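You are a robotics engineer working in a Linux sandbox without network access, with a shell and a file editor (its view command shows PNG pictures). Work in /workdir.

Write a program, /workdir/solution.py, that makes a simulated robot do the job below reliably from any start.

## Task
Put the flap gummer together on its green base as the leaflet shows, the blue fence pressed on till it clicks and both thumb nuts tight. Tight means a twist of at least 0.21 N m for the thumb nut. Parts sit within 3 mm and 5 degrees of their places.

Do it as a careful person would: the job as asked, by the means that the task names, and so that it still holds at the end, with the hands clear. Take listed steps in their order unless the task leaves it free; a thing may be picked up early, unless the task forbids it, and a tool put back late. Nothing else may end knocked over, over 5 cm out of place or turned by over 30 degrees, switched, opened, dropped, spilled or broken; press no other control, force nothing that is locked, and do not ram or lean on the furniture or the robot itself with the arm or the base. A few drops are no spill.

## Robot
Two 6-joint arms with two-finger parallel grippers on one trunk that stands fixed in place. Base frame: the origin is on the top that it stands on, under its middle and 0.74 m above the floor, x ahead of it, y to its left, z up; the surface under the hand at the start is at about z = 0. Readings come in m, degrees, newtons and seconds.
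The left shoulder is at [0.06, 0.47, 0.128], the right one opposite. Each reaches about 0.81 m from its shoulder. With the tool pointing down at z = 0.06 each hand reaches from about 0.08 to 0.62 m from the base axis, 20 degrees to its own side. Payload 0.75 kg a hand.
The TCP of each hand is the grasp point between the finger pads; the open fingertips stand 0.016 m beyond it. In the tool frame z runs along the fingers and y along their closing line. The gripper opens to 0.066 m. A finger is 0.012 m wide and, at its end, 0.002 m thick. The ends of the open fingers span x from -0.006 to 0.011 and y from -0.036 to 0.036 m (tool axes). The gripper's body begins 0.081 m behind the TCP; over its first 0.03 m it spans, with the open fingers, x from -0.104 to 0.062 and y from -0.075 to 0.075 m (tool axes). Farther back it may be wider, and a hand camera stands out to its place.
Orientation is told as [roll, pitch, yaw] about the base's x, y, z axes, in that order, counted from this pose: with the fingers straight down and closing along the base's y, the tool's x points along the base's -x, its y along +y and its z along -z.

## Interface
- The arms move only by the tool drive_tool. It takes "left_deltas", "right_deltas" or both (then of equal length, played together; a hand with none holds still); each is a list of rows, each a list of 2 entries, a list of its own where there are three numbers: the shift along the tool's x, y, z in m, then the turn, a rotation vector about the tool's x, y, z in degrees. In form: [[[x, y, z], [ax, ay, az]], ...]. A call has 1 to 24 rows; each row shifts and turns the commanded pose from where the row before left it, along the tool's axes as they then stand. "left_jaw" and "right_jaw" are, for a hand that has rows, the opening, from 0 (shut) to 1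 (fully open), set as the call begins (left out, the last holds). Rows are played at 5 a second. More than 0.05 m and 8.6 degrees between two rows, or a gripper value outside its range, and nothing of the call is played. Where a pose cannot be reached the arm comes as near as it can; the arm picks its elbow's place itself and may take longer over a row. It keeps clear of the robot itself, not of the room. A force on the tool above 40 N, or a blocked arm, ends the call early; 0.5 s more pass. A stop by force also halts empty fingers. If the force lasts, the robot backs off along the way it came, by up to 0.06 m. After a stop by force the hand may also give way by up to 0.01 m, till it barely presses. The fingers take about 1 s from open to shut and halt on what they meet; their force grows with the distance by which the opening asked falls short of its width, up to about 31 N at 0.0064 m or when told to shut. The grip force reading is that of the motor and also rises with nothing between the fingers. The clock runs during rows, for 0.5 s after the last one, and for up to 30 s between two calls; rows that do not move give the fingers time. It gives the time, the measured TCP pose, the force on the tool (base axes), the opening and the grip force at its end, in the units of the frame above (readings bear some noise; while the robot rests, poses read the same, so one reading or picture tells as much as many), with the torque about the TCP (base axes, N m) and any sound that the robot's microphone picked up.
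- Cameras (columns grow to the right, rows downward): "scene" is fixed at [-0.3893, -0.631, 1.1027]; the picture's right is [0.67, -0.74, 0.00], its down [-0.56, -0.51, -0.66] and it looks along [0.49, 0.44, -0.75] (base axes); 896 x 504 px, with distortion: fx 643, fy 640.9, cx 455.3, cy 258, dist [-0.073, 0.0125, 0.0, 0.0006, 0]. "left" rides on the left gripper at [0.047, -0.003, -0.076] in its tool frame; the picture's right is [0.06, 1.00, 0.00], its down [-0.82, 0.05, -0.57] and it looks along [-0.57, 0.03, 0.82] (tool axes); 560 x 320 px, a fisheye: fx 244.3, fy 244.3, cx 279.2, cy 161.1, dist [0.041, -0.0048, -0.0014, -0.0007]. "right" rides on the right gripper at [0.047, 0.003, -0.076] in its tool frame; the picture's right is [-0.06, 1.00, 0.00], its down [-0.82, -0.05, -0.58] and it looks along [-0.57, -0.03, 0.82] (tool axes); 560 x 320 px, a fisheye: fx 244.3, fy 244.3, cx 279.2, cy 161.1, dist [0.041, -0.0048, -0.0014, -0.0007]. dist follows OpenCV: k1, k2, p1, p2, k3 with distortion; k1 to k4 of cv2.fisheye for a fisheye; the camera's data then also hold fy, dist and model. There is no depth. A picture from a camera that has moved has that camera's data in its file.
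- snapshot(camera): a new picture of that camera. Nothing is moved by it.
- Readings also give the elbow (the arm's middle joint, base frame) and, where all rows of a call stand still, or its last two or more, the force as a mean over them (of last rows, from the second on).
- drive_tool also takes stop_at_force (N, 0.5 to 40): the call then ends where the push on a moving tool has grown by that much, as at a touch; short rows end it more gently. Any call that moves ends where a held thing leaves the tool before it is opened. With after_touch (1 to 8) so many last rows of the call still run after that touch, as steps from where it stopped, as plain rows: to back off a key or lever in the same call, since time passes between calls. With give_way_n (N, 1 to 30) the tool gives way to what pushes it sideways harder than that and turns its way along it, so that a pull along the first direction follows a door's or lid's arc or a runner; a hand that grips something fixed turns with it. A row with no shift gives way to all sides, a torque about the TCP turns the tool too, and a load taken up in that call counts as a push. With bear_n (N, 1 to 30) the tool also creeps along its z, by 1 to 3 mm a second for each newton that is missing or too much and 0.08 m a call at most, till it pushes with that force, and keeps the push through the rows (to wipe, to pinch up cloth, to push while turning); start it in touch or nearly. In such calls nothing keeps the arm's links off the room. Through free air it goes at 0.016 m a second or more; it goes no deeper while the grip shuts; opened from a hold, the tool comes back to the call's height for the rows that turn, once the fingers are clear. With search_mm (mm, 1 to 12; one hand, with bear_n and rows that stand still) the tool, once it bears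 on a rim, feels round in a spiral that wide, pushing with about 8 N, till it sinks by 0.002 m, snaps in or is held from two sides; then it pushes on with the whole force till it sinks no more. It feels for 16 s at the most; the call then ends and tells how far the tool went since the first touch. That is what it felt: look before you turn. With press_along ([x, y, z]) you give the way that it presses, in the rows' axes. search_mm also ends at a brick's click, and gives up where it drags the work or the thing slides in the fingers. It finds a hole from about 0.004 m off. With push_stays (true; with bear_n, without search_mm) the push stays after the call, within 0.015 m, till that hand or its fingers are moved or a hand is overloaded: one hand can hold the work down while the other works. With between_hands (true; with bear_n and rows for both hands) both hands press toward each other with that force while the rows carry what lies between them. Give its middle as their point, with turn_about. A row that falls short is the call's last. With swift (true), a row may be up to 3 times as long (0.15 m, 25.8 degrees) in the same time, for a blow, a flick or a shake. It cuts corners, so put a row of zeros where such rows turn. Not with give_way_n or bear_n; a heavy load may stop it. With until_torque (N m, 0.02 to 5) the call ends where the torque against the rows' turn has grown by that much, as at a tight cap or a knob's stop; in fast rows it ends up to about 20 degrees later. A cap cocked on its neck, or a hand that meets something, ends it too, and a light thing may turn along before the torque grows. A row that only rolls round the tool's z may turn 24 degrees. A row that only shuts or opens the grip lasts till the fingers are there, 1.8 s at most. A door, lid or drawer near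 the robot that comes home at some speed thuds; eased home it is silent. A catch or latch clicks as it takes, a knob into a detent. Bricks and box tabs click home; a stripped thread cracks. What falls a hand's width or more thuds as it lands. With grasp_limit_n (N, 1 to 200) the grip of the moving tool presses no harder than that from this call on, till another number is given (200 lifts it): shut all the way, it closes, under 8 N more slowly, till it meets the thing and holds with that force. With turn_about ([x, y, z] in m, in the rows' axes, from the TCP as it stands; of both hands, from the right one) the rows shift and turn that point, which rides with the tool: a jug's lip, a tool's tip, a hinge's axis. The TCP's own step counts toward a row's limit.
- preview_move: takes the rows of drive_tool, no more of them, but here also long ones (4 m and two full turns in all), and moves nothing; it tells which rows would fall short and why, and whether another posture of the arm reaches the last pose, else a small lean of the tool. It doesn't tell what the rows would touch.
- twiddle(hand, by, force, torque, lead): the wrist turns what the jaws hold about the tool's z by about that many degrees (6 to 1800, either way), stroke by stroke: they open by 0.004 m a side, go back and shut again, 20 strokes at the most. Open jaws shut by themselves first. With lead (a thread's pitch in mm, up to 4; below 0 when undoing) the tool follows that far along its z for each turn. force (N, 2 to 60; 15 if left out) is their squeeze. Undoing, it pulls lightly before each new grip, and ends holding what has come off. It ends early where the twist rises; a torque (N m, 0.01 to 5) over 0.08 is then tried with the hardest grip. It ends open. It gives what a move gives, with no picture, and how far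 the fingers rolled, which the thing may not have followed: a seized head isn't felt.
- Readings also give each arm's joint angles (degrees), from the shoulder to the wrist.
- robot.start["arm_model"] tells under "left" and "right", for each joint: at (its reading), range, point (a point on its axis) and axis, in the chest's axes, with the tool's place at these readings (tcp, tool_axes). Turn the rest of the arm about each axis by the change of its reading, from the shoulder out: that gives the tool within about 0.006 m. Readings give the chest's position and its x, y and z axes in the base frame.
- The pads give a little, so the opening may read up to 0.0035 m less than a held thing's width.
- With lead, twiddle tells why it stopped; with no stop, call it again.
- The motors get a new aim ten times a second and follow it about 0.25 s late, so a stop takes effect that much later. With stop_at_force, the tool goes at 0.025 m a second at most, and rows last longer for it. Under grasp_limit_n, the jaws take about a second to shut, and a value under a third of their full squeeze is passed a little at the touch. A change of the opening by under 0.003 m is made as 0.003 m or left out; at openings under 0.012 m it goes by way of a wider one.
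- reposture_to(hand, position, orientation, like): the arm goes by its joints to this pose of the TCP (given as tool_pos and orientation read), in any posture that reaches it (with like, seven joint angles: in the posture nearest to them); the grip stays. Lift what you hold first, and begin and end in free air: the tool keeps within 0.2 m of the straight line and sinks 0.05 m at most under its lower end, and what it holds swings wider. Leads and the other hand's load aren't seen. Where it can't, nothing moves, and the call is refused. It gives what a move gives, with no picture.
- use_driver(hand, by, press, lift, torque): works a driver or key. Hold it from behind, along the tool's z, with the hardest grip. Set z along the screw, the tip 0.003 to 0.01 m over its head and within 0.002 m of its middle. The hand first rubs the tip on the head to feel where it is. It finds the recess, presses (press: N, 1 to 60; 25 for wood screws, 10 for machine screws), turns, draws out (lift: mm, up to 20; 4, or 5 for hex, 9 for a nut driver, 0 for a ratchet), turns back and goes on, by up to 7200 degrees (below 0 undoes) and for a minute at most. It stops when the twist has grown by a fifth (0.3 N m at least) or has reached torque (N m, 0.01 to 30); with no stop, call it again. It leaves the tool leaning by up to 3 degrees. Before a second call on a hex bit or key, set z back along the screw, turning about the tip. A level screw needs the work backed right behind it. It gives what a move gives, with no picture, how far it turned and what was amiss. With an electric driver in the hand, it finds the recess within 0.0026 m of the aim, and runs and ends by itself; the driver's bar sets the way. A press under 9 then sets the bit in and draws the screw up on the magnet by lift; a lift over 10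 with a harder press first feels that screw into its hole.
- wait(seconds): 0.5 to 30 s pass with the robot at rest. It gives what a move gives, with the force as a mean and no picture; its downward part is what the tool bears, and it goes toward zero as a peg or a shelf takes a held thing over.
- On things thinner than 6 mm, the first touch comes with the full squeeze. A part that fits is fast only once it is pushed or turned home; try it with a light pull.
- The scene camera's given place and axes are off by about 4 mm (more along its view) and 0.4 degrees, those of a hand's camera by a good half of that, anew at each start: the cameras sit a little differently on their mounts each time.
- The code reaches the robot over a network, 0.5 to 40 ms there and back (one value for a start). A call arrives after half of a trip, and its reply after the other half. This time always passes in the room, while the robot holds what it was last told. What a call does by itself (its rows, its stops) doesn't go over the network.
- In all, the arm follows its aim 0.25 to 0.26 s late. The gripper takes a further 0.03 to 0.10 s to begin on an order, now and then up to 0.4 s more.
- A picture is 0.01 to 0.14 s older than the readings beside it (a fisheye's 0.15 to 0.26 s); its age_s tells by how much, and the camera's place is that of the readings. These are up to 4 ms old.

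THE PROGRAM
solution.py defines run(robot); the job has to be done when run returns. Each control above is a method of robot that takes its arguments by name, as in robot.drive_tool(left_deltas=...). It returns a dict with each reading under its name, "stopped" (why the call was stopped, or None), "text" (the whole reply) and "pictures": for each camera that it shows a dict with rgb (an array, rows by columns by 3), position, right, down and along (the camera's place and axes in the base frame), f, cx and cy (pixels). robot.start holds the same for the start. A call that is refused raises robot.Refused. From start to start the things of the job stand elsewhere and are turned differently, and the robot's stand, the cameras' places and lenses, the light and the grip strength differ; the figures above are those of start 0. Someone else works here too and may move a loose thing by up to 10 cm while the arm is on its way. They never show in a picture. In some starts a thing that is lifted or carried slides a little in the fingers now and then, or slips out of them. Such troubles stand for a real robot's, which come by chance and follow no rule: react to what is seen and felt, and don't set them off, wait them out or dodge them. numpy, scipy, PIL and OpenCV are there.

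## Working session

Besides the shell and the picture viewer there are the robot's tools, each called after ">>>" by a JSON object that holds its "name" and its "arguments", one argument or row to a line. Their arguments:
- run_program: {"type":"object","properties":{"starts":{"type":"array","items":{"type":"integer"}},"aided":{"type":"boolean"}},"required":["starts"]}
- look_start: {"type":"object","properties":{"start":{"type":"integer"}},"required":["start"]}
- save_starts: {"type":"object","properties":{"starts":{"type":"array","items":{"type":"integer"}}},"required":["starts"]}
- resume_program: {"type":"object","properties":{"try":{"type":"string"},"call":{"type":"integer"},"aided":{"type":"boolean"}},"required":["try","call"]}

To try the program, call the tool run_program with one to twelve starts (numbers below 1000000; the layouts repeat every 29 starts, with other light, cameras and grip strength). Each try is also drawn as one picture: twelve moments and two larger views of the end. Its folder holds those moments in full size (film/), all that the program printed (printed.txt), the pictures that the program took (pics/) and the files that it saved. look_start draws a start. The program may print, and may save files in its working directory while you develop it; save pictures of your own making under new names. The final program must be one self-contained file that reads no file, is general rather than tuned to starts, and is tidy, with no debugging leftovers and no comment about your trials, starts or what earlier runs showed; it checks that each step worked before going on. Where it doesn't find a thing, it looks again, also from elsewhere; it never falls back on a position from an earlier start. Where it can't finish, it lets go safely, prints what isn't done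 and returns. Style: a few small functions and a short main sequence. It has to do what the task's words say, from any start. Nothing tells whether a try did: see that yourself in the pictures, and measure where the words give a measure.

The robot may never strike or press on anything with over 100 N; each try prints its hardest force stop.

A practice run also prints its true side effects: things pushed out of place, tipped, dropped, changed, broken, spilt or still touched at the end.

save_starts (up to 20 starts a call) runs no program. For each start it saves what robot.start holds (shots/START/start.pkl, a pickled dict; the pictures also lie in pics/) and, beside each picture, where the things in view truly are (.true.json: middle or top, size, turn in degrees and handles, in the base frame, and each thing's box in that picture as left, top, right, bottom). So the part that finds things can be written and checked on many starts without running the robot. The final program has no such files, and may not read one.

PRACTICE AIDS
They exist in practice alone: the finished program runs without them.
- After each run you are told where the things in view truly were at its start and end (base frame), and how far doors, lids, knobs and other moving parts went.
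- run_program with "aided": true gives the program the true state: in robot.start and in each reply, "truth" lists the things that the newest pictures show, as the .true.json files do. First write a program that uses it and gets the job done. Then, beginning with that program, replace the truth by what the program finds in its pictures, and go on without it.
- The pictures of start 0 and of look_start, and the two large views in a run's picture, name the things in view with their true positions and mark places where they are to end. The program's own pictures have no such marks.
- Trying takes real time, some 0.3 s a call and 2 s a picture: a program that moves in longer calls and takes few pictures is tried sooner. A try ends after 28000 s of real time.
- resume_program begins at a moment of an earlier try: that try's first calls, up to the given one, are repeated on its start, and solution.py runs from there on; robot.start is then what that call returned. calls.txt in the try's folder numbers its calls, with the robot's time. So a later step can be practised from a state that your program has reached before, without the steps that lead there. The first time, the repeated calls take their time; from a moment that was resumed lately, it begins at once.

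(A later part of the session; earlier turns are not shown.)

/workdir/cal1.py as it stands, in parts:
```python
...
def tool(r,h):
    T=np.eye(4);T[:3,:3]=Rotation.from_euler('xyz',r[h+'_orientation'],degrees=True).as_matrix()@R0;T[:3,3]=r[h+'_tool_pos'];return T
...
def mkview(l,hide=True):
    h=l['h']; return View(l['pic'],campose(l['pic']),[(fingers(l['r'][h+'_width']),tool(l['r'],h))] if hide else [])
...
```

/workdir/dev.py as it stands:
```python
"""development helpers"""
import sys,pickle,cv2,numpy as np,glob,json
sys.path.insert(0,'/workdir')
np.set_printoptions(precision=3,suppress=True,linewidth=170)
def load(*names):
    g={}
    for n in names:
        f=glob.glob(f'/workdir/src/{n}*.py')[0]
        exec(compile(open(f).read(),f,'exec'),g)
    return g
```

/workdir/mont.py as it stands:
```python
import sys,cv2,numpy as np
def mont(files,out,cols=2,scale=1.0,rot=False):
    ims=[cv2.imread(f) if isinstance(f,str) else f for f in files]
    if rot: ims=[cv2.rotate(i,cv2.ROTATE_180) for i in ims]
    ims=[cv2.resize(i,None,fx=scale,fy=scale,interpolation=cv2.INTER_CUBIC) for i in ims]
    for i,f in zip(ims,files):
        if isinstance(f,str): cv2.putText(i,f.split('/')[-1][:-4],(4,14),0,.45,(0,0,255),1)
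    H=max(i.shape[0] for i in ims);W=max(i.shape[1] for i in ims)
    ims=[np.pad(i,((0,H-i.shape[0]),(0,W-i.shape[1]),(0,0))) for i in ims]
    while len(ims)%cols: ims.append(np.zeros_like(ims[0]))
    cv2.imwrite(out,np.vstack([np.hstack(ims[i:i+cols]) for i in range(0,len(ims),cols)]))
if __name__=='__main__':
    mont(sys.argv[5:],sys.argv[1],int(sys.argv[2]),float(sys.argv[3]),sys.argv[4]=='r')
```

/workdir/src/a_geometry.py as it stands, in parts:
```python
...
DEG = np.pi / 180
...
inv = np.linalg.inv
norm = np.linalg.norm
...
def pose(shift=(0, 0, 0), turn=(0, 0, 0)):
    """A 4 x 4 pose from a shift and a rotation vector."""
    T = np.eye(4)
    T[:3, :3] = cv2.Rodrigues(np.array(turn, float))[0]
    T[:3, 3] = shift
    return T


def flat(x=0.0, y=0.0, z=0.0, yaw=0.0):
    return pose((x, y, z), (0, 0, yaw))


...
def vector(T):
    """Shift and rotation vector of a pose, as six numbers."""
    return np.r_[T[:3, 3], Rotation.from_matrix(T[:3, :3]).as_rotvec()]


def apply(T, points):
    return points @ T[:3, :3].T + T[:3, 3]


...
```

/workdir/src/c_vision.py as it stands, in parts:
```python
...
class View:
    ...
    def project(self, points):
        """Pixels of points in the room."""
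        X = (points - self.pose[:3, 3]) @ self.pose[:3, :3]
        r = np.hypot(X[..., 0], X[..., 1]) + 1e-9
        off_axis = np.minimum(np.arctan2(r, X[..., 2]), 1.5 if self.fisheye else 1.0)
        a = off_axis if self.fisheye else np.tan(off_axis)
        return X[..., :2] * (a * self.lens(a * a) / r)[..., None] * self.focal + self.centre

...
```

```bash
cd /workdir && python3 - <<'E'
import pickle,numpy as np
np.set_printoptions(precision=4,suppress=True,linewidth=170)
for s in (0,5,11):
  S=pickle.load(open(f'shots/{s}/start.pkl','rb'))
  for h in('left','right'):
    m=S['arm_model'][h];P=np.array(m['point'])
    print(s,h,np.linalg.norm(P[3]-P[1]),np.linalg.norm(P[5]-P[3]),np.linalg.norm(m['tcp']-P[5]),P[1],S['chest position'],S[h+'_tool_pos'],S[h+'_orientation'],m['at'])
for s in range(29):
  S=pickle.load(open(f'shots/{s}/start.pkl','rb'));print(s,S['left_tool_pos'],S['right_tool_pos'],S['pictures']['scene']['position'])
E
head -30 runs/006_start27/printed.txt | cut -c1-3000; ls runs/006_start27 runs/006_start27/film
```

```text
0 left 0.3058576139317117 0.30001723283838216 0.19975720262358504 [0.06 0.47 0.  ] [0.0, -0.0, 0.1279] [0.3409, 0.0929, 0.2654] [1.1, 0.8, -0.4] [53.3, 27.5, 0.0, 43.36, 0.05, 110.51, 52.88]
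0 right 0.3058981693309066 0.30003089840881386 0.19974969336647302 [ 0.06 -0.47  0.  ] [0.0, -0.0, 0.1279] [0.3103, -0.1678, 0.2666] [-0.9, 0.9, 0.3] [50.31, 8.09, 0.0, 72.41, 0.1, 100.79, 49.97]
5 left 0.3059012422335025 0.3000449466330003 0.19973547506639874 [0.06 0.47 0.  ] [0.0001, 0.0001, 0.128] [0.2984, 0.1908, 0.3135] [0.8, 0.7, -0.1] [49.53, 4.95, 0.0, 67.31, 0.01, 108.84, 49.32]
5 right 0.305856322478382 0.30000378330947763 0.19974568831391581 [ 0.06 -0.47  0.  ] [0.0001, 0.0001, 0.128] [0.2703, -0.1009, 0.3051] [-1.0, 0.6, 0.4] [60.29, 18.13, 0.0, 50.29, 0.07, 112.82, 59.92]
11 left 0.3058661308481212 0.3000025499891626 0.1997465894577427 [0.06 0.47 0.  ] [-0.0, -0.0002, 0.1278] [0.3077, 0.1741, 0.2669] [0.9, 0.9, -0.2] [50.01, 6.71, 0.0, 74.17, 0.14, 100.35, 49.74]
11 right 0.3058754158150014 0.300009383186593 0.19975389858523412 [ 0.06 -0.47  0.  ] [-0.0, -0.0002, 0.1278] [0.3356, -0.1067, 0.2656] [-1.0, 0.8, 0.4] [52.78, 23.16, 0.0, 50.4, 0.01, 107.76, 52.36]
0 [0.3409, 0.0929, 0.2654] [0.3103, -0.1678, 0.2666] [-0.3893 -0.631   1.1027]
1 [0.2937, 0.1987, 0.2675] [0.3957, -0.4683, 0.2616] [-0.0282 -0.6407  0.9686]
2 [0.3355, 0.4674, 0.3201] [0.3004, -0.4703, 0.3241] [-0.1468 -0.6056  0.8414]
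3 [0.3079, 0.2842, 0.3284] [0.3005, -0.4702, 0.3243] [ 0.0023 -0.4603  1.0299]
4 [0.3077, 0.1743, 0.2669] [0.2559, -0.1338, 0.2972] [-0.4703 -0.8239  1.4485]
5 [0.2984, 0.1908, 0.3135] [0.2703, -0.1009, 0.3051] [-0.0816 -0.9163  0.8822]
6 [0.3001, 0.1884, 0.2669] [0.2788, -0.0712, 0.266] [-0.4651 -0.9143  1.3474]
7 [0.2712, 0.1007, 0.3023] [0.3252, -0.138, 0.2666] [-0.1854 -0.6592  1.2522]
8 [0.2896, 0.203, 0.2668] [0.3262, -0.1335, 0.2661] [-0.1175 -0.5187  0.8645]
9 [0.2941, 0.1975, 0.2678] [0.3361, -0.1057, 0.2662] [-0.2718 -0.5917  0.759 ]
10 [0.3, 0.2922, 0.346] [0.3003, -0.4687, 0.3239] [-0.196  -0.5678  0.8795]
11 [0.3077, 0.1741, 0.2669] [0.3356, -0.1067, 0.2656] [-0.2852 -0.9469  1.3885]
12 [0.32, 0.1513, 0.2663] [0.281, -0.0606, 0.2652] [-0.1654 -0.1029  1.4561]
13 [0.3105, 0.1705, 0.2665] [0.2834, -0.0521, 0.2654] [-0.5654 -0.7724  1.3583]
14 [0.285, 0.0455, 0.2654] [0.295, -0.1963, 0.296] [-0.0638 -0.7812  1.1329]
15 [0.2724, 0.2275, 0.3111] [0.3388, -0.097, 0.2654] [-0.6593 -0.855   1.05  ]
16 [0.3115, 0.1675, 0.2668] [0.2811, -0.0633, 0.2656] [-0.3772 -0.838   1.4884]
17 [0.2959, 0.1946, 0.2668] [0.279, -0.0685, 0.2655] [ 0.0931 -0.445   0.9301]
18 [0.3084, 0.1731, 0.267] [0.2633, -0.1168, 0.2942] [-0.2725 -0.4081  0.8105]
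19 [0.2695, 0.1044, 0.2957] [0.3019, -0.1838, 0.2673] [-0.053   0.2152  1.4585]
20 [0.2847, 0.0493, 0.2659] [0.2936, -0.1972, 0.2675] [-0.3994 -0.8154  0.9533]
21 [0.3567, 0.3225, 0.2673] [0.3001, -0.4697, 0.3242] [-0.1739 -0.5599  0.9202]
22 [0.3258, 0.2631, 0.2949] [0.3002, -0.4698, 0.3242] [-0.4085 -0.5539  1.1758]
23 [0.2826, 0.0563, 0.2651] [0.2968, -0.192, 0.2963] [-0.1357 -0.5946  1.2551]
24 [0.2637, 0.1196, 0.3039] [0.3223, -0.1451, 0.2664] [-0.1835 -0.8247  1.0692]
25 [0.3289, 0.1296, 0.2665] [0.2702, -0.1007, 0.2984] [-0.1273 -1.4078  0.7524]
26 [0.2658, 0.1148, 0.2968] [0.2778, -0.0738, 0.2657] [ 0.0501 -0.7371  0.767 ]
27 [0.3305, 0.125, 0.2659] [0.3199, -0.1502, 0.2663] [-0.4827 -0.9045  1.3818]
28 [0.2992, 0.1895, 0.2673] [0.3328, -0.1161, 0.2659] [-0.1223 -0.1929  1.5049]
{'paste pan': {'name': 'paste pan', 'centre': [0.433, 0.287, 0.011], 'size': [0.1, 0.052, 0.022], 'yaw': -97.0, 'tilt': 0, 'foot_top_z': [0.0, 0.022]}, 'bearing block': {'name': 'bearing block', 'centre': [0.126, 0.032, 0.018], 'size': [0.018, 0.056, 0.036], 'yaw': 145.0, 'tilt': 0, 'foot_top_z': [0.0, 0.037]}, 'gumming roller': {'name': 'gumming roller', 'centre': [0.142, 0.283, 0.019], 'size': [0.183, 0.042, 0.042], 'yaw': -106.0, 'tilt': 1, 'foot_top_z': [-0.004, 0.042]}, 'rubber roller': {'name': 'rubber roller', 'centre': [0.123, 0.122, 0.018], 'size': [0.166, 0.036, 0.036], 'yaw': 11.0, 'tilt': 0, 'foot_top_z': [0.0, 0.036]}, 'feed board': {'name': 'feed board', 'centre': [0.63, 0.398, 0.01], 'size': [0.14, 0.048, 0.02], 'yaw': 87.0, 'tilt': 0, 'foot_top_z': [0.0, 0.02]}, 'delivery board': {'name': 'delivery board', 'centre': [0.336, 0.515, 0.005], 'size': [0.14, 0.048, 0.01], 'yaw': -82.0, 'tilt': 0, 'foot_top_z': [0.0, 0.01]}, 'bearing cap': {'name': 'bearing cap', 'centre': [0.452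, 0.022, 0.008], 'size': [0.018, 0.056, 0.016], 'yaw': 146.0, 'tilt': 0, 'foot_top_z': [0.0, 0.016]}, 'tie bar': {'name': 'tie bar', 'centre': [0.504, 0.33, 0.005], 'size': [0.176, 0.024, 0.01], 'yaw': 94.0, 'tilt': 0, 'foot_top_z': [0.0, 0.01]}, 'paper fence': {'name': 'paper fence', 'centre': [0.446, -0.313, 0.008], 'size': [0.014, 0.044, 0.016], 'yaw': -89.0, 'tilt': 0, 'foot_top_z': [0.0, 0.016]}, 'thumb nut': {'name': 'thumb nut', 'centre': [0.515, -0.274, 0.008], 'size': [0.031, 0.031, 0.015], 'yaw': 93.0, 'tilt': 0, 'foot_top_z': [0.0, 0.015]}, 'roller rest': {'name': 'roller rest', 'centre': [0.282, 0.335, 0.018], 'size': [0.164, 0.12, 0.035], 'yaw': -90.0, 'tilt': 0, 'foot_top_z': [0.0, 0.035]}}
right cmd [ 0.25 -0.3   0.25] [0. 0. 0.] got [ 0.2519 -0.2972  0.2528] [0.2, -0.1, 0.2] F [2.0, 2.9, 2.3] None t 1.6
right cmd [ 0.2  -0.2   0.12] [0. 0. 0.] got [ 0.2004 -0.203   0.1225] [0.8, -0.6, 0.0] F [0.1, 0.0, 1.9] None t 3.1
right cmd [ 0.2004 -0.203   0.1225] [ 0.8 -0.6  0. ] got [ 0.2001 -0.2032  0.121 ] [0.5, -0.4, -0.1] F [1.0, -1.2, 1.1] None t 4.7
right cmd [ 0.2001 -0.2032  0.121 ] [ 0.5 -0.4 -0.1] got [ 0.1999 -0.2033  0.1207] [0.4, -0.5, -0.2] F [1.3, -0.3, 2.1] None t 6.4
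right cmd [ 0.1999 -0.2033  0.1207] [ 0.4 -0.5 -0.2] got [ 0.1997 -0.2034  0.1205] [0.4, -0.5, -0.2] F [1.3, 0.1, 1.6] None t 8.2
right cmd [ 0.1997 -0.2034  0.1205] [ 0.4 -0.5 -0.2] got [ 0.1996 -0.2035  0.1203] [0.3, -0.5, -0.3] F [0.9, -0.3, 0.8] None t 10.0
right cmd [ 0.1996 -0.2035  0.1203] [ 0.3 -0.5 -0.3] got [ 0.1995 -0.2036  0.1201] [0.3, -0.5, -0.3] F [0.1, -1.2, 0.5] None t 11.8
right cmd [ 0.3  -0.4   0.25] [0. 0. 0.] got [ 0.2944 -0.3977  0.2429] [0.1, 0.9, -0.3] F [-1.8, 0.4, -1.9] None t 13.7
left cmd [0.36 0.3  0.26] [0. 0. 0.] got [0.3627 0.2981 0.2582] [0.0, 0.4, 0.3] F [4.7, -3.1, 2.6] None t 15.3
left cmd [0.455 0.215 0.165] [  0. -35.   0.] got [0.4532 0.217  0.1693] [-0.9, -35.5, 0.3] F [1.1, 0.2, 1.8] None t 17.2
left cmd [0.45 0.15 0.11] [  0. -35.   0.] got [0.4476 0.154  0.1056] [0.7, -34.4, -0.4] F [-3.8, 4.1, 0.7] None t 18.8
left cmd [0.47 0.13 0.2 ] [  0. -35.   0.] got [0.4695 0.1303 0.2006] [-0.1, -35.2, 0.5] F [-4.4, 5.5, -1.9] None t 20.3
left cmd [0.47 0.05 0.2 ] [  0. -35.   0.] got [0.4694 0.0466 0.2001] [0.0, -35.2, -0.2] F [-6.4, 8.0, -1.9] None t 21.9
left cmd [0.45 0.03 0.11] [  0. -35.   0.] got [0.4496 0.0296 0.1148] [0.0, -35.2, -0.2] F [1.3, -1.2, 2.8] None t 23.5
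left cmd [0.36 0.3  0.22] [0. 0. 0.] got [0.3633 0.2971 0.2156] [-0.1, 0.0, -0.1] F [4.4, -2.4, 0.4] None t 25.6
left cmd [0.433 0.287 0.15 ] [  0.   0. -97.] got [0.4275 0.2893 0.1514] [-0.5, 0.0, -96.7] F [-4.6, 1.6, -1.6] None t 28.8
left cmd [0.435  0.3034 0.0917] [  0.   4. -97.] got [0.4395 0.3013 0.0968] [0.6, 3.5, -97.7] F [0.4, -0.4, 2.3] None t 30.1
left cmd [0.433 0.287 0.15 ] [  0.   0. -97.] got [0.4313 0.2919 0.1349] [-1.3, 1.1, -96.5] F [0.5, 0.6, -3.1] None t 31.1
left cmd [0.433 0.287 0.15 ] [ 0.  0. -7.] got [0.434  0.2862 0.1509] [-0.2, 0.6, -7.3] F [0.1, 0.8, -2.6] None t 34.0
left cmd [0.4166 0.289  0.0917] [ 0.  4. -7.] got [0.4206 0.2876 0.1054] [-0.8, 1.7, -6.8] F [1.3, 0.1, 2.4] None t 35.4
left cmd [0.3843 0.293  0.0771] [ -0. -21.  -7.] got [0.3837 0.2927 0.0716] [0.7, -20.0, -7.0] F [4.5, -2.3, -0.5] None t 36.9
left cmd [0.433 0.287 0.15 ] [ 0.  0. -7.] got [0.4294 0.2859 0.1484] [-0.2, -0.5, -7.1] F [-4.1, 1.3, -1.4] None t 38.1
left cmd [0.63  0.398 0.15 ] [  0.   0. -93.] got [0.6152 0.3863 0.1537] [-0.2, -0.5, -85.6] F [-4.6, 0.5, -0.5] None t 40.9
left cmd [0.6309 0.4145 0.0907] [  0.   4. -93.] got [0.6318 0.4124 0.076 ] [-1.7, 3.7, -93.3] F [4.3, -0.5, -1.3] None t 42.4
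left cmd [0.63  0.398 0.15 ] [  0.   0. -93.] got [0.6241 0.4066 0.1245] [-1.3, 1.8, -93.4] F [-14.8, 2.3, -2.8] None t 43.3
left cmd [0.63  0.398 0.15 ] [ 0.  0. -3.] got [0.6232 0.4053 0.1305] [-0.4, 1.5, -78.4] F [-20.8, 2.2, -4.8] None t 44.5
left cmd [0.6135 0.3989 0.0907] [ 0.  4. -3.] got [0.6157 0.4007 0.0873] [0.1, 3.6, -2.7] F [5.9, -0.7, 0.1] None t 47.5
left cmd [0.581  0.4006 0.0761] [  0. -21.  -3.] got [0.5822 0.4008 0.0779] [-0.5, -21.2, -2.7] F [6.8, -1.3, -0.7] None t 49.3
left cmd [0.63  0.398 0.15 ] [ 0.  0. -3.] got [0.6246 0.394  0.1541] [0.2, -2.5, -3.2] F [-6.6, -0.1, -0.7] None t 50.5
runs/006_start27:
calls.txt
film
film.png
log.pkl
pics
printed.txt
solution.py

runs/006_start27/film:
00_0s.png
01_6s.png
02_23s.png
03_34s.png
04_54s.png
05_66s.png
06_84s.png
07_96s.png
08_119s.png
09_133s.png
10_156s.png
11_168s.png
```

```bash
cd /workdir && cat > src/d_arm.py <<'E'

# ---------------------------------------------------------------- arms

def about(axis, angles):
    """Rotation matrices about the y (1) or z (2) axis."""
    R = np.zeros(np.shape(angles) + (3, 3))
    i, j = (axis + 1) % 3, (axis + 2) % 3
    R[..., axis, axis] = 1
    R[..., i, i] = R[..., j, j] = np.cos(angles)
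    R[..., j, i] = np.sin(angles)
    R[..., i, j] = -R[..., j, i]
    return R


class Linkage:
    """An arm's geometry. Its six angles: swivel, upper arm from upright, elbow, forearm roll, wrist, hand roll."""

    def __init__(self, start, side):
        model = start['arm_model'][side]
        chain = np.array([model['point'][1], model['point'][3], model['point'][5], model['tcp']])
        self.shoulder = chain[0] + start['chest position']
        self.upper, self.fore, self.hand = norm(np.diff(chain, axis=0), axis=1)

    def joints(self, q):
        """Elbow, wrist and the forearm's axes."""
        swivel = about(2, q[..., 0])
        forearm = swivel @ about(1, q[..., 1] + q[..., 2])
        elbow = self.shoulder + self.upper * (swivel @ about(1, q[..., 1]))[..., 2]
        return elbow, elbow + self.fore * forearm[..., 2], forearm

    def forward(self, q):
        _, wrist, forearm = self.joints(q)
        T = np.tile(np.eye(4), q.shape[:-1] + (1, 1))
        T[..., :3, :3] = forearm @ about(2, q[..., 3]) @ about(1, q[..., 4]) @ about(2, q[..., 5])
        T[..., :3, 3] = wrist + self.hand * T[..., :3, 2]
        return T

    def inverse(self, T):
        """Angles for tool poses; out of reach, the elbow comes out straight."""
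        x, y, z = np.moveaxis(T[..., :3, 3] - self.hand * T[..., :3, 2] - self.shoulder, -1, 0)
        a, b = self.upper, self.fore
        elbow = np.arccos(np.clip((x * x + y * y + z * z - a * a - b * b) / (2 * a * b), -1, 1))
        upper = np.arctan2(np.hypot(x, y), z) - np.arctan2(b * np.sin(elbow), a + b * np.cos(elbow))
        swivel = np.arctan2(y, x)
        M = (about(2, swivel) @ about(1, upper + elbow)).swapaxes(-1, -2) @ T[..., :3, :3]
        return np.stack([swivel, upper, elbow, np.arctan2(M[..., 1, 2], M[..., 0, 2]),
                         np.arccos(np.clip(M[..., 2, 2], -1, 1)), np.arctan2(M[..., 2, 1], -M[..., 2, 0])], -1)
E
cat > x1.py <<'E'
import pickle
LOG=[]
DOWN=np.diag([-1.,1,-1,1])
def read(r,h):
    T=np.eye(4);T[:3,:3]=Rotation.from_euler('xyz',r[h+'_orientation'],degrees=True).as_matrix();T[:3,3]=r[h+'_tool_pos'];return T@DOWN
class A:
    def __init__(s,robot,h):
        s.robot,s.h,s.k,s.r=robot,h,Linkage(robot.start,h),robot.start
        s.c=s.q
    @property
    def q(s): return s.k.inverse(read(s.r,s.h))
    def to(s,c,n=None,hold=0,tag='',**kw):
        if n is None:
            for n in range(1,200):
                P=s.k.forward(np.linspace(s.c,c,n+1)); V=np.array([vector(inv(a)@b) for a,b in zip(P,P[1:])])
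                if norm(V[:,:3],axis=1).max()<.04 and norm(V[:,3:],axis=1).max()<8*DEG: break
        P=s.k.forward(np.linspace(s.c,c,n+1)); V=[vector(inv(a)@b) for a,b in zip(P,P[1:])]+[np.zeros(6)]*hold
        rows=[[v[:3].tolist(),(v[3:]/DEG).tolist()] for v in V]
        for i in range(0,len(rows),24): s.r=s.robot.drive_tool(**{s.h+'_deltas':rows[i:i+24]},**kw)
        s.c=np.array(c)
        LOG.append(dict(tag=tag,h=s.h,c=s.c,q=s.q,r={k:v for k,v in s.r.items() if k!='pictures'}))
        if s.r['stopped']: print(s.r['stopped'])
    def go(s,x,y,z,yaw=0,lean=0,**kw):
        s.to(s.k.inverse(flat(x,y,z,yaw*DEG)@pose(turn=(0,-lean*DEG,0))@DOWN),**kw)
    def snap(s,tag):
        r=s.robot.snapshot(camera=s.h)
        LOG.append(dict(tag=tag,h=s.h,pic=r['pictures'][s.h],r={k:v for k,v in s.r.items() if k!='pictures'},truth=r.get('truth')))
def run(robot):
    L,R=A(robot,'left'),A(robot,'right')
    rng=np.random.default_rng(0)
    R.go(.3,-.35,.25); L.go(.33,.3,.22)
    for a,spots in ((L,[(.33,.25,.2),(.32,.02,.175)]),(R,[(.3,-.15,.2)])):
        for sp in spots:
            a.go(*sp); c0=a.c.copy()
            for sg in (1,-1,1,-1):
                a.to(c0+sg*np.array([1,-1,1,1,1,1])*2*DEG,n=3,tag='big'); a.to(a.c,n=1,tag='rest')
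            for sg in [1]*14+[-1]*14:
                a.to(a.c+sg*np.array([1,-1,1,1,1,1])*.15*DEG,n=1,tag='small')
            for i in range(3): a.to(a.c,n=5,tag='creep')
            for i in range(25):
                a.to(c0+rng.normal(size=6)*.6*DEG,n=1,tag='rand')
        if a is L: L.go(.33,.3,.22)
    # gripper body
    R.go(.28,-.1,.2,90,60,hold=3)
    for yaw in (0,45,90,-45,-90,-135,-180):
        L.go(.3,.14,.18,yaw,hold=3); R.r=L.r; R.snap('body')
    R.go(.28,-.08,.15,90,95,hold=3)
    for yaw in (-180,-135,-90,0):
        L.go(.3,.12,.2,yaw,hold=3); R.r=L.r; R.snap('body')
    pickle.dump(LOG,open('log.pkl','wb'))
E
cat src/a_geometry.py src/d_arm.py x1.py > solution.py
```

```text
(no output)
```

>>> {"name": "run_program", "arguments": {
  "starts": [27,0],
  "aided": true
}}

```text
start 27: the program ran to its end; ended at 201 s after 222 calls; force stops 0; side effects: none; picture: runs/007_start27/film.png
truly, at the start (base frame, m): paste pan middle [0.433, 0.287, 0.011], turned -97.0 degrees; bearing block middle [0.461, 0.155, 0.018], turned 80.0 degrees; bearing block middle [0.312, -0.211, 0.018], turned 81.0 degrees; bearing block middle [0.425, -0.134, 0.018], turned 62.0 degrees; bearing block middle [0.126, 0.032, 0.018], turned 145.0 degrees; gumming roller middle [0.142, 0.283, 0.019], turned -106.0 degrees; rubber roller middle [0.123, 0.122, 0.018], turned 11.0 degrees; feed board middle [0.63, 0.398, 0.01], turned 87.0 degrees; delivery board middle [0.336, 0.515, 0.005], turned -82.0 degrees; bearing cap middle [0.463, -0.226, 0.008], turned -5.0 degrees; bearing cap middle [0.452, 0.022, 0.008], turned 146.0 degrees; tie bar middle [0.504, 0.33, 0.005], turned 94.0 degrees; paper fence middle [0.446, -0.313, 0.008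], turned -89.0 degrees; thumb nut middle [0.169, -0.185, 0.008], turned -157.0 degrees; thumb nut middle [0.515, -0.274, 0.008], turned 93.0 degrees; roller rest middle [0.282, 0.335, 0.018], turned -90.0 degrees
truly, at the end (base frame, m): paste pan middle [0.433, 0.287, 0.011], turned -97.0 degrees; bearing block middle [0.461, 0.155, 0.018], turned 80.0 degrees; bearing block middle [0.312, -0.211, 0.018], turned 81.0 degrees; bearing block middle [0.425, -0.134, 0.018], turned 62.0 degrees; bearing block middle [0.126, 0.032, 0.018], turned 145.0 degrees; gumming roller middle [0.142, 0.283, 0.019], turned -106.0 degrees; rubber roller middle [0.123, 0.122, 0.018], turned 11.0 degrees; feed board middle [0.63, 0.398, 0.01], turned 87.0 degrees; delivery board middle [0.336, 0.515, 0.005], turned -82.0 degrees; bearing cap middle [0.463, -0.226, 0.008], turned -5.0 degrees; bearing cap middle [0.452, 0.022, 0.008], turned 146.0 degrees; tie bar middle [0.504, 0.33, 0.005], turned 94.0 degrees; paper fence middle [0.446, -0.313, 0.008], turned -89.0 degrees; thumb nut middle [0.169, -0.185, 0.008], turned -157.0 degrees; thumb nut middle [0.515, -0.274, 0.008], turned 93.0 degrees; roller rest middle [0.282, 0.335, 0.018], turned -90.0 degrees

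start 0: the program ran to its end; ended at 199 s after 222 calls; force stops 0; side effects: none; picture: runs/007_start0/film.png
truly, at the start (base frame, m): paste pan middle [0.393, 0.221, 0.011], turned -101.0 degrees; bearing block middle [0.193, -0.211, 0.018], turned -76.0 degrees; bearing block middle [0.434, -0.018, 0.018], turned -172.0 degrees; bearing block middle [0.116, -0.027, 0.018], turned -172.0 degrees; bearing block middle [0.33, -0.198, 0.018], turned 66.0 degrees; gumming roller middle [0.589, 0.28, 0.028], turned -42.0 degrees; rubber roller middle [0.22, 0.276, 0.03], turned -100.0 degrees; feed board middle [0.31, 0.463, 0.01], turned -124.0 degrees; delivery board middle [0.579, 0.281, 0.005], turned -50.0 degrees; bearing cap middle [0.427, -0.218, 0.008], turned 86.0 degrees; bearing cap middle [0.037, -0.179, 0.008], turned -64.0 degrees; tie bar middle [0.498, 0.1, 0.005], turned -96.0 degrees; paper fence middle [0.375, -0.379, 0.008], turned -90.0 degrees; thumb nut middle [0.113, -0.206, 0.008], turned 162.0 degrees; thumb nut middle [0.294, -0.335, 0.008], turned -180.0 degrees; roller rest middle [0.184, 0.282, 0.018], turned -100.0 degrees
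truly, at the end (base frame, m): paste pan middle [0.393, 0.221, 0.011], turned -101.0 degrees; bearing block middle [0.193, -0.211, 0.018], turned -76.0 degrees; bearing block middle [0.434, -0.018, 0.018], turned -172.0 degrees; bearing block middle [0.116, -0.027, 0.018], turned -172.0 degrees; bearing block middle [0.33, -0.198, 0.018], turned 66.0 degrees; gumming roller middle [0.589, 0.28, 0.028], turned -42.0 degrees; rubber roller middle [0.22, 0.276, 0.03], turned -100.0 degrees; feed board middle [0.31, 0.463, 0.01], turned -124.0 degrees; delivery board middle [0.579, 0.281, 0.005], turned -50.0 degrees; bearing cap middle [0.427, -0.218, 0.008], turned 86.0 degrees; bearing cap middle [0.037, -0.179, 0.008], turned -64.0 degrees; tie bar middle [0.498, 0.1, 0.005], turned -96.0 degrees; paper fence middle [0.375, -0.379, 0.008], turned -90.0 degrees; thumb nut middle [0.113, -0.206, 0.008], turned 162.0 degrees; thumb nut middle [0.294, -0.335, 0.008], turned -180.0 degrees; roller rest middle [0.184, 0.282, 0.018], turned -100.0 degrees
```

```bash
cd /workdir && python3 - <<'E'
import pickle,cv2,numpy as np
from mont import mont
np.set_printoptions(precision=2,suppress=True,linewidth=170,sign=' ')
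L=pickle.load(open('runs/007_start27/log.pkl','rb'))
mont([l['pic']['rgb'][...,::-1].copy() for l in L if l['tag']=='body'],'v/a.png',3,1.1,True)
for l in L[:70]:
    if 'c' in l: print(l['h'][0],l['tag'].ljust(5),np.degrees(l['c']),np.degrees(l['c']-l['q']),l['r'][l['h']+'_contact_force'])
for s in (27,0):
  L=pickle.load(open(f'runs/007_start{s}/log.pkl','rb'))
  for l in L:
    if l['tag'] in('big',): print(s,l['h'][0],l['tag'].ljust(5),np.degrees(l['c']-l['q']))
E
```

```text
r       [26.6  -5.89 92.56  0.   93.33 26.6 ] [-0.11 -0.36  0.71 -0.27 -0.21 -0.32] [2.8, 2.2, 2.2]
l       [-32.2    3.58  89.02   0.    87.4  -32.2 ] [ 0.01 -0.54  0.63  0.38 -0.32  0.1 ] [3.0, -3.2, 2.0]
l       [-39.18   9.32  86.45   0.    84.23 -39.18] [-0.52  0.57 -0.81  0.47 -0.02 -0.67] [-2.0, 2.9, -1.9]
l big   [-37.18   7.32  88.45   2.    86.23 -37.18] [ 0.   -0.23  0.09  0.48  0.49  0.03] [2.9, -3.7, 1.4]
l rest  [-37.18   7.32  88.45   2.    86.23 -37.18] [-0.03 -0.17 -0.08  0.54  0.52 -0.01] [3.2, -3.9, 1.0]
l big   [-41.18  11.32  84.45  -2.    82.23 -41.18] [-0.23  0.54 -0.82 -0.02 -0.02 -0.37] [-3.5, 2.9, -1.8]
l rest  [-41.18  11.32  84.45  -2.    82.23 -41.18] [-0.23  0.46 -0.71 -0.02 -0.05 -0.37] [-3.3, 3.4, -1.5]
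l big   [-37.18   7.32  88.45   2.    86.23 -37.18] [-0.02 -0.11 -0.12  0.66  0.35 -0.01] [3.2, -3.3, 1.3]
l rest  [-37.18   7.32  88.45   2.    86.23 -37.18] [-0.02 -0.08 -0.15  0.44  0.3   0.01] [3.0, -3.1, 0.9]
l big   [-41.18  11.32  84.45  -2.    82.23 -41.18] [-0.23  0.7  -1.14 -0.02  0.15 -0.38] [-2.6, 3.7, -1.8]
l rest  [-41.18  11.32  84.45  -2.    82.23 -41.18] [-0.18  0.68 -1.1  -0.09  0.2  -0.32] [-2.4, 3.6, -1.5]
l small [-41.03  11.17  84.6   -1.85  82.38 -41.03] [-0.07  0.53 -0.91  0.14  0.38 -0.22] [-0.9, 1.0, -0.6]
l small [-40.88  11.02  84.75  -1.7   82.53 -40.88] [ 0.08  0.38 -0.76  0.29  0.53 -0.07] [-0.7, -1.4, -1.0]
l small [-40.73  10.87  84.9   -1.55  82.68 -40.73] [ 0.22  0.24 -0.6   0.42  0.37  0.08] [-1.0, 0.4, -1.1]
l small [-40.58  10.72  85.05  -1.4   82.83 -40.58] [ 0.14  0.13 -0.49  0.57  0.52 -0.  ] [1.1, -1.2, 0.0]
l small [-40.43  10.57  85.2   -1.25  82.98 -40.43] [ 0.26 -0.02 -0.33  0.27  0.26  0.08] [0.3, -0.5, -1.3]
l small [-40.28  10.42  85.35  -1.1   83.13 -40.28] [ 0.24 -0.14 -0.17  0.42  0.38  0.16] [2.1, -3.8, 0.7]
l small [-40.13  10.27  85.5   -0.95  83.28 -40.13] [ 0.23 -0.31 -0.15  0.56  0.53  0.05] [3.7, -4.1, 1.5]
l small [-39.98  10.12  85.65  -0.8   83.43 -39.98] [ 0.27 -0.41 -0.02  0.33  0.32  0.15] [3.3, -3.2, 0.6]
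l small [-39.83   9.97  85.8   -0.65  83.58 -39.83] [ 0.15 -0.38 -0.04  0.48  0.45 -0.08] [4.9, -4.5, 1.7]
l small [-39.68   9.82  85.95  -0.5   83.73 -39.68] [ 0.17 -0.32 -0.03  0.57  0.6  -0.05] [3.7, -4.3, 1.0]
l small [-39.53   9.67  86.1   -0.35  83.88 -39.53] [ 0.24 -0.49  0.17  0.32  0.26  0.06] [3.1, -3.4, 0.2]
l small [-39.38   9.52  86.25  -0.2   84.03 -39.38] [ 0.26 -0.4   0.1   0.41  0.47  0.09] [3.9, -4.1, 1.6]
l small [-39.23   9.37  86.4   -0.05  84.18 -39.23] [ 0.4  -0.56  0.28  0.16  0.14  0.18] [3.1, -2.5, 0.4]
l small [-39.08   9.22  86.55   0.1   84.33 -39.08] [ 0.18 -0.46  0.21  0.32  0.4   0.06] [2.9, -3.3, 1.0]
l small [-39.23   9.37  86.4   -0.05  84.18 -39.23] [ 0.01 -0.31  0.07  0.17  0.24 -0.11] [1.9, -1.7, 0.8]
l small [-39.38   9.52  86.25  -0.2   84.03 -39.38] [-0.12 -0.13 -0.08  0.3   0.03 -0.27] [1.9, -2.1, 1.1]
l small [-39.53   9.67  86.1   -0.35  83.88 -39.53] [-0.26  0.01 -0.22  0.15 -0.12 -0.41] [-0.7, -0.3, 0.2]
l small [-39.68   9.82  85.95  -0.5   83.73 -39.68] [-0.32  0.13 -0.35  0.   -0.25 -0.37] [-0.8, 2.4, -0.8]
l small [-39.83   9.97  85.8   -0.65  83.58 -39.83] [-0.42  0.3  -0.49  0.19  0.1  -0.51] [-1.0, 2.4, -1.2]
l small [-39.98  10.12  85.65  -0.8   83.43 -39.98] [-0.27  0.43 -0.6   0.05  0.08 -0.37] [-2.5, 1.8, -1.7]
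l small [-40.13  10.27  85.5   -0.95  83.28 -40.13] [-0.34  0.53 -0.72  0.2   0.06 -0.46] [-2.3, 2.5, -1.2]
l small [-40.28  10.42  85.35  -1.1   83.13 -40.28] [-0.21  0.53 -0.62  0.06 -0.05 -0.44] [-3.1, 3.7, -2.8]
l small [-40.43  10.57  85.2   -1.25  82.98 -40.43] [-0.32  0.6  -0.74  0.2  -0.03 -0.48] [-2.7, 2.3, -1.4]
l small [-40.58  10.72  85.05  -1.4   82.83 -40.58] [-0.28  0.42 -0.59  0.11 -0.22 -0.54] [-2.3, 3.6, -1.5]
l small [-40.73  10.87  84.9   -1.55  82.68 -40.73] [-0.36  0.49 -0.64  0.23  0.23 -0.57] [-0.9, 1.2, -0.2]
l small [-40.88  11.02  84.75  -1.7   82.53 -40.88] [-0.39  0.61 -0.76  0.09  0.22 -0.61] [-2.6, 2.5, -2.3]
l small [-41.03  11.17  84.6   -1.85  82.38 -41.03] [-0.28  0.59 -0.77 -0.07  0.11 -0.49] [-3.9, 2.9, -2.2]
l small [-41.18  11.32  84.45  -2.    82.23 -41.18] [-0.31  0.67 -0.8  -0.01 -0.03 -0.45] [-3.1, 2.7, -1.8]
l creep [-41.18  11.32  84.45  -2.    82.23 -41.18] [-0.29  0.6  -0.72  0.07  0.03 -0.54] [-2.7, 3.5, -1.4]
l creep [-41.18  11.32  84.45  -2.    82.23 -41.18] [-0.24  0.61 -0.7   0.    0.07 -0.48] [-2.0, 3.2, -1.5]
l creep [-41.18  11.32  84.45  -2.    82.23 -41.18] [-0.23  0.58 -0.62  0.    0.02 -0.47] [-2.0, 2.7, -0.2]
l rand  [-39.11   9.24  86.84   0.06  83.91 -38.96] [ 0.43 -0.41  0.1   0.3   0.49  0.45] [4.4, -3.8, 1.1]
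l rand  [-38.4    9.89  86.03  -0.76  83.86 -39.16] [ 0.36  0.33 -0.83 -0.18  0.36 -0.07] [-2.4, 0.7, -1.9]
l rand  [-40.58   9.19  85.71  -0.44  83.9  -39.37] [-0.48 -0.23 -0.91  0.44  0.13 -0.16] [0.9, -0.7, -2.4]
l rand  [-38.93   9.94  86.38   0.82  83.83 -38.97] [ 0.17  0.53 -0.21  0.41  0.02 -0.02] [-0.8, 0.2, 0.5]
l rand  [-38.64   9.37  86.01  -0.55  83.95 -39.05] [ 0.29 -0.07 -0.57  0.03  0.06 -0.07] [-1.1, 0.3, -2.5]
l rand  [-39.79   9.19  86.36   0.32  84.36 -38.97] [-0.39 -0.24 -0.17  0.62  0.43  0.  ] [2.2, -2.0, 0.8]
l rand  [-39.57   9.24  86.92   0.9   83.47 -38.27] [-0.11 -0.12  0.03  0.51  0.05 -0.06] [3.0, -2.6, 1.0]
l rand  [-38.37   9.79  86.61  -0.19  85.1  -38.01] [ 0.1   0.36 -0.24  0.17  0.27 -0.17] [-2.4, -0.1, -0.4]
l rand  [-38.1   10.11  86.67  -0.72  84.23 -38.79] [ 0.31  0.72 -0.32  0.17  0.29 -0.57] [-0.8, 0.0, 0.9]
l rand  [-39.95   9.55  86.71   0.42  83.52 -39.58] [-0.27  0.01 -0.09  0.51  0.07 -0.21] [0.4, -0.8, 0.7]
l rand  [-39.44   8.61  87.5   -0.3   84.43 -39.34] [ 0.24 -0.4   0.1   0.09  0.38  0.  ] [3.4, -4.0, 0.7]
l rand  [-38.23  10.11  86.83  -1.32  84.26 -38.77] [ 0.21  0.84 -0.73  0.    0.1   0.13] [-2.6, 1.2, -1.4]
l rand  [-38.58   8.95  87.55  -0.79  83.83 -38.62] [-0.08 -0.41  0.11  0.48 -0.16 -0.15] [3.2, -4.1, 1.7]
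l rand  [-39.15  10.52  86.57  -0.38  84.   -39.84] [-0.51  0.83 -0.99  0.51  0.16 -0.59] [-3.8, 2.9, -1.8]
l rand  [-39.95   9.7   86.8    0.78  83.78 -38.17] [-0.43 -0.07 -0.58  0.38 -0.03 -0.  ] [0.4, -0.3, -0.5]
l rand  [-39.35  10.26  86.19  -0.44  84.38 -38.56] [ 0.21  0.57 -1.06 -0.12  0.43 -0.44] [-2.2, 1.4, -2.3]
l rand  [-39.09   8.97  85.65  -0.84  84.53 -38.59] [ 0.31 -0.37 -0.85  0.01  0.26 -0.17] [-0.3, -0.3, -2.9]
l rand  [-39.28   8.67  86.98  -0.77  83.8  -38.81] [ 0.04 -0.19  0.01  0.24  0.31 -0.2 ] [2.9, -1.8, 0.3]
l rand  [-40.53   9.55  86.1    0.07  84.18 -39.06] [-0.56  0.64 -0.83  0.74  0.31 -0.36] [-3.0, 2.7, -2.1]
l rand  [-38.77   8.86  87.31   0.44  84.74 -38.48] [ 0.23 -0.04  0.27  0.47  0.31  0.31] [1.4, -2.5, 1.8]
l rand  [-38.71   9.82  86.5   -0.86  84.15 -39.64] [ 0.18  0.51 -0.58  0.03  0.09 -0.55] [-2.0, 1.3, -0.4]
l rand  [-40.04   9.47  86.11  -0.62  83.6  -39.02] [-0.35  0.11 -0.8   0.26  0.07  0.17] [-1.4, 1.6, -2.5]
l rand  [-38.97  10.11  86.45   0.63  85.07 -38.49] [ 0.09  0.48 -0.46  0.64  0.46  0.06] [-2.5, 1.3, -1.7]
l rand  [-40.6   10.05  86.66   0.25  84.45 -38.95] [-0.17  0.35 -0.19  0.2  -0.19 -0.02] [-2.1, 2.4, 0.4]
l rand  [-38.99   9.1   85.31  -0.07  83.75 -38.53] [ 0.15 -0.52 -0.57  0.15 -0.05  0.08] [-0.3, 0.3, -3.2]
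l       [-60.    46.43  36.71   0.    96.86 -60.  ] [-0.29  0.58 -0.77  0.04  0.06 -0.58] [-4.5, 6.9, -2.4]
l big   [-58.    44.43  38.71   2.    98.86 -58.  ] [ 0.13 -1.18  0.3   0.22  0.21  0.11] [5.3, -8.7, 1.3]
l rest  [-58.    44.43  38.71   2.    98.86 -58.  ] [ 0.15 -1.21  0.36  0.16  0.09  0.12] [5.0, -9.0, 2.7]
27 l big   [ 0.   -0.23  0.09  0.48  0.49  0.03]
27 l big   [-0.23  0.54 -0.82 -0.02 -0.02 -0.37]
27 l big   [-0.02 -0.11 -0.12  0.66  0.35 -0.01]
27 l big   [-0.23  0.7  -1.14 -0.02  0.15 -0.38]
27 l big   [ 0.13 -1.18  0.3   0.22  0.21  0.11]
27 l big   [-0.13  0.59 -0.92 -0.32  0.16 -0.55]
27 l big   [ 0.18 -1.28  0.56  0.08  0.01  0.24]
27 l big   [-0.09  0.59 -0.99 -0.37 -0.1  -0.52]
27 r big   [ 0.21 -0.78  0.58  0.47  0.03  0.29]
27 r big   [-0.16  0.1  -0.13 -0.2  -0.52 -0.09]
27 r big   [ 0.25 -0.48  0.2   0.38  0.4   0.34]
27 r big   [-0.22  0.44 -0.45 -0.25 -0.34 -0.24]
0 l big   [-0.15 -0.27 -0.1   0.81  0.46  0.14]
0 l big   [-0.29  0.97 -1.25 -0.02  0.13 -0.23]
0 l big   [-0.01 -0.27 -0.06  0.54  0.6   0.11]
0 l big   [-0.43  0.86 -1.21  0.15  0.31 -0.7 ]
0 l big   [ 0.14 -1.07  0.41  0.23  0.22  0.12]
0 l big   [-0.12  0.39 -0.53 -0.45 -0.08 -0.55]
0 l big   [ 0.22 -0.88  0.06  0.35  0.54  0.21]
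0 l big   [ 0.02  0.57 -0.92 -0.42  0.01 -0.21]
0 r big   [ 0.29 -0.76  0.49  0.27  0.21  0.28]
0 r big   [-0.16  0.2  -0.26 -0.2  -0.49 -0.19]
0 r big   [ 0.11 -0.91  0.71  0.41  0.12  0.09]
0 r big   [-0.4   0.39 -0.42 -0.04 -0.41 -0.44]
```

View /workdir/v/a.png

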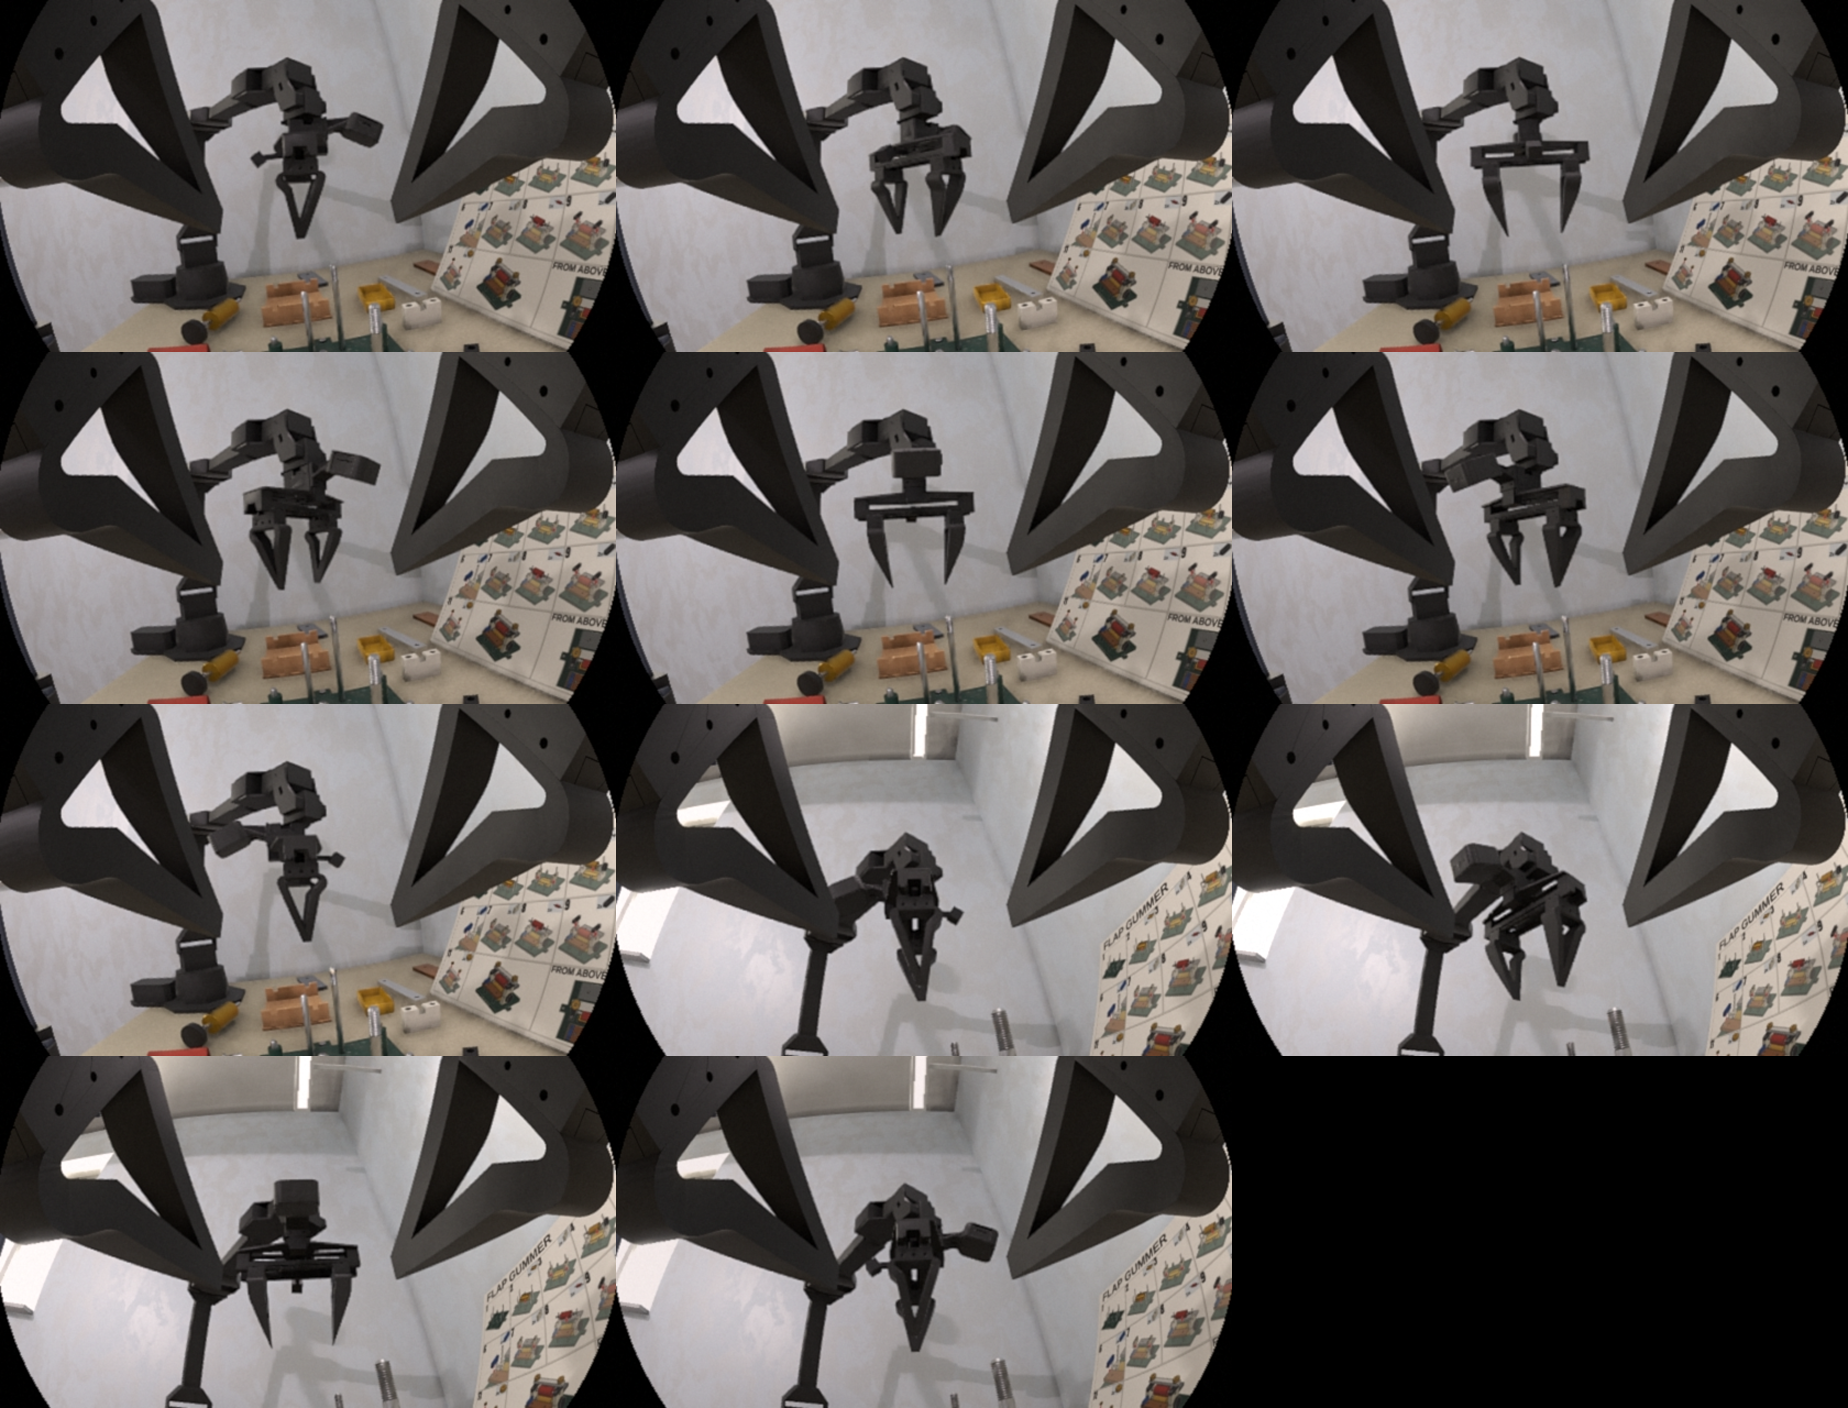

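```bash
cd /workdir && cat > t.py <<'E'
from cal1 import *
L=[l for l in pickle.load(open('runs/007_start27/log.pkl','rb')) if l['tag']=='body']
out=[]
for i,ax in ((0,0),(6,0),(4,1),(2,1)):
    l=L[i]; v=mkview(l,False); T=tool(l['r'],'left')
    a,z=np.meshgrid(np.arange(-140,140,.5),np.arange(-280,50,.5))
    P=np.zeros(a.shape+(3,));P[...,ax]=a;P[...,2]=z
    uv=v.project(apply(T,P*MM)).astype(np.float32)
    im=cv2.remap(l['pic']['rgb'][...,::-1].copy(),uv,None,cv2.INTER_CUBIC); im=(255*(im/255.)**.6).astype(np.uint8)
    for k in range(-140,140,20): cv2.line(im,((k+140)*2,0),((k+140)*2,660),(0,200,255) if k else (0,0,255),1); cv2.putText(im,str(k),((k+140)*2,10),0,.33,(255,0,0))
    for k in range(-280,50,20): cv2.line(im,(0,(k+280)*2),(560,(k+280)*2),(0,200,255) if k else (0,0,255),1); cv2.putText(im,str(k),(0,(k+280)*2),0,.4,(255,0,0))
    out.append(im)
mont(out,'v/a.png',2,1.2)
E
python3 t.py
```

```text
(no output)
```

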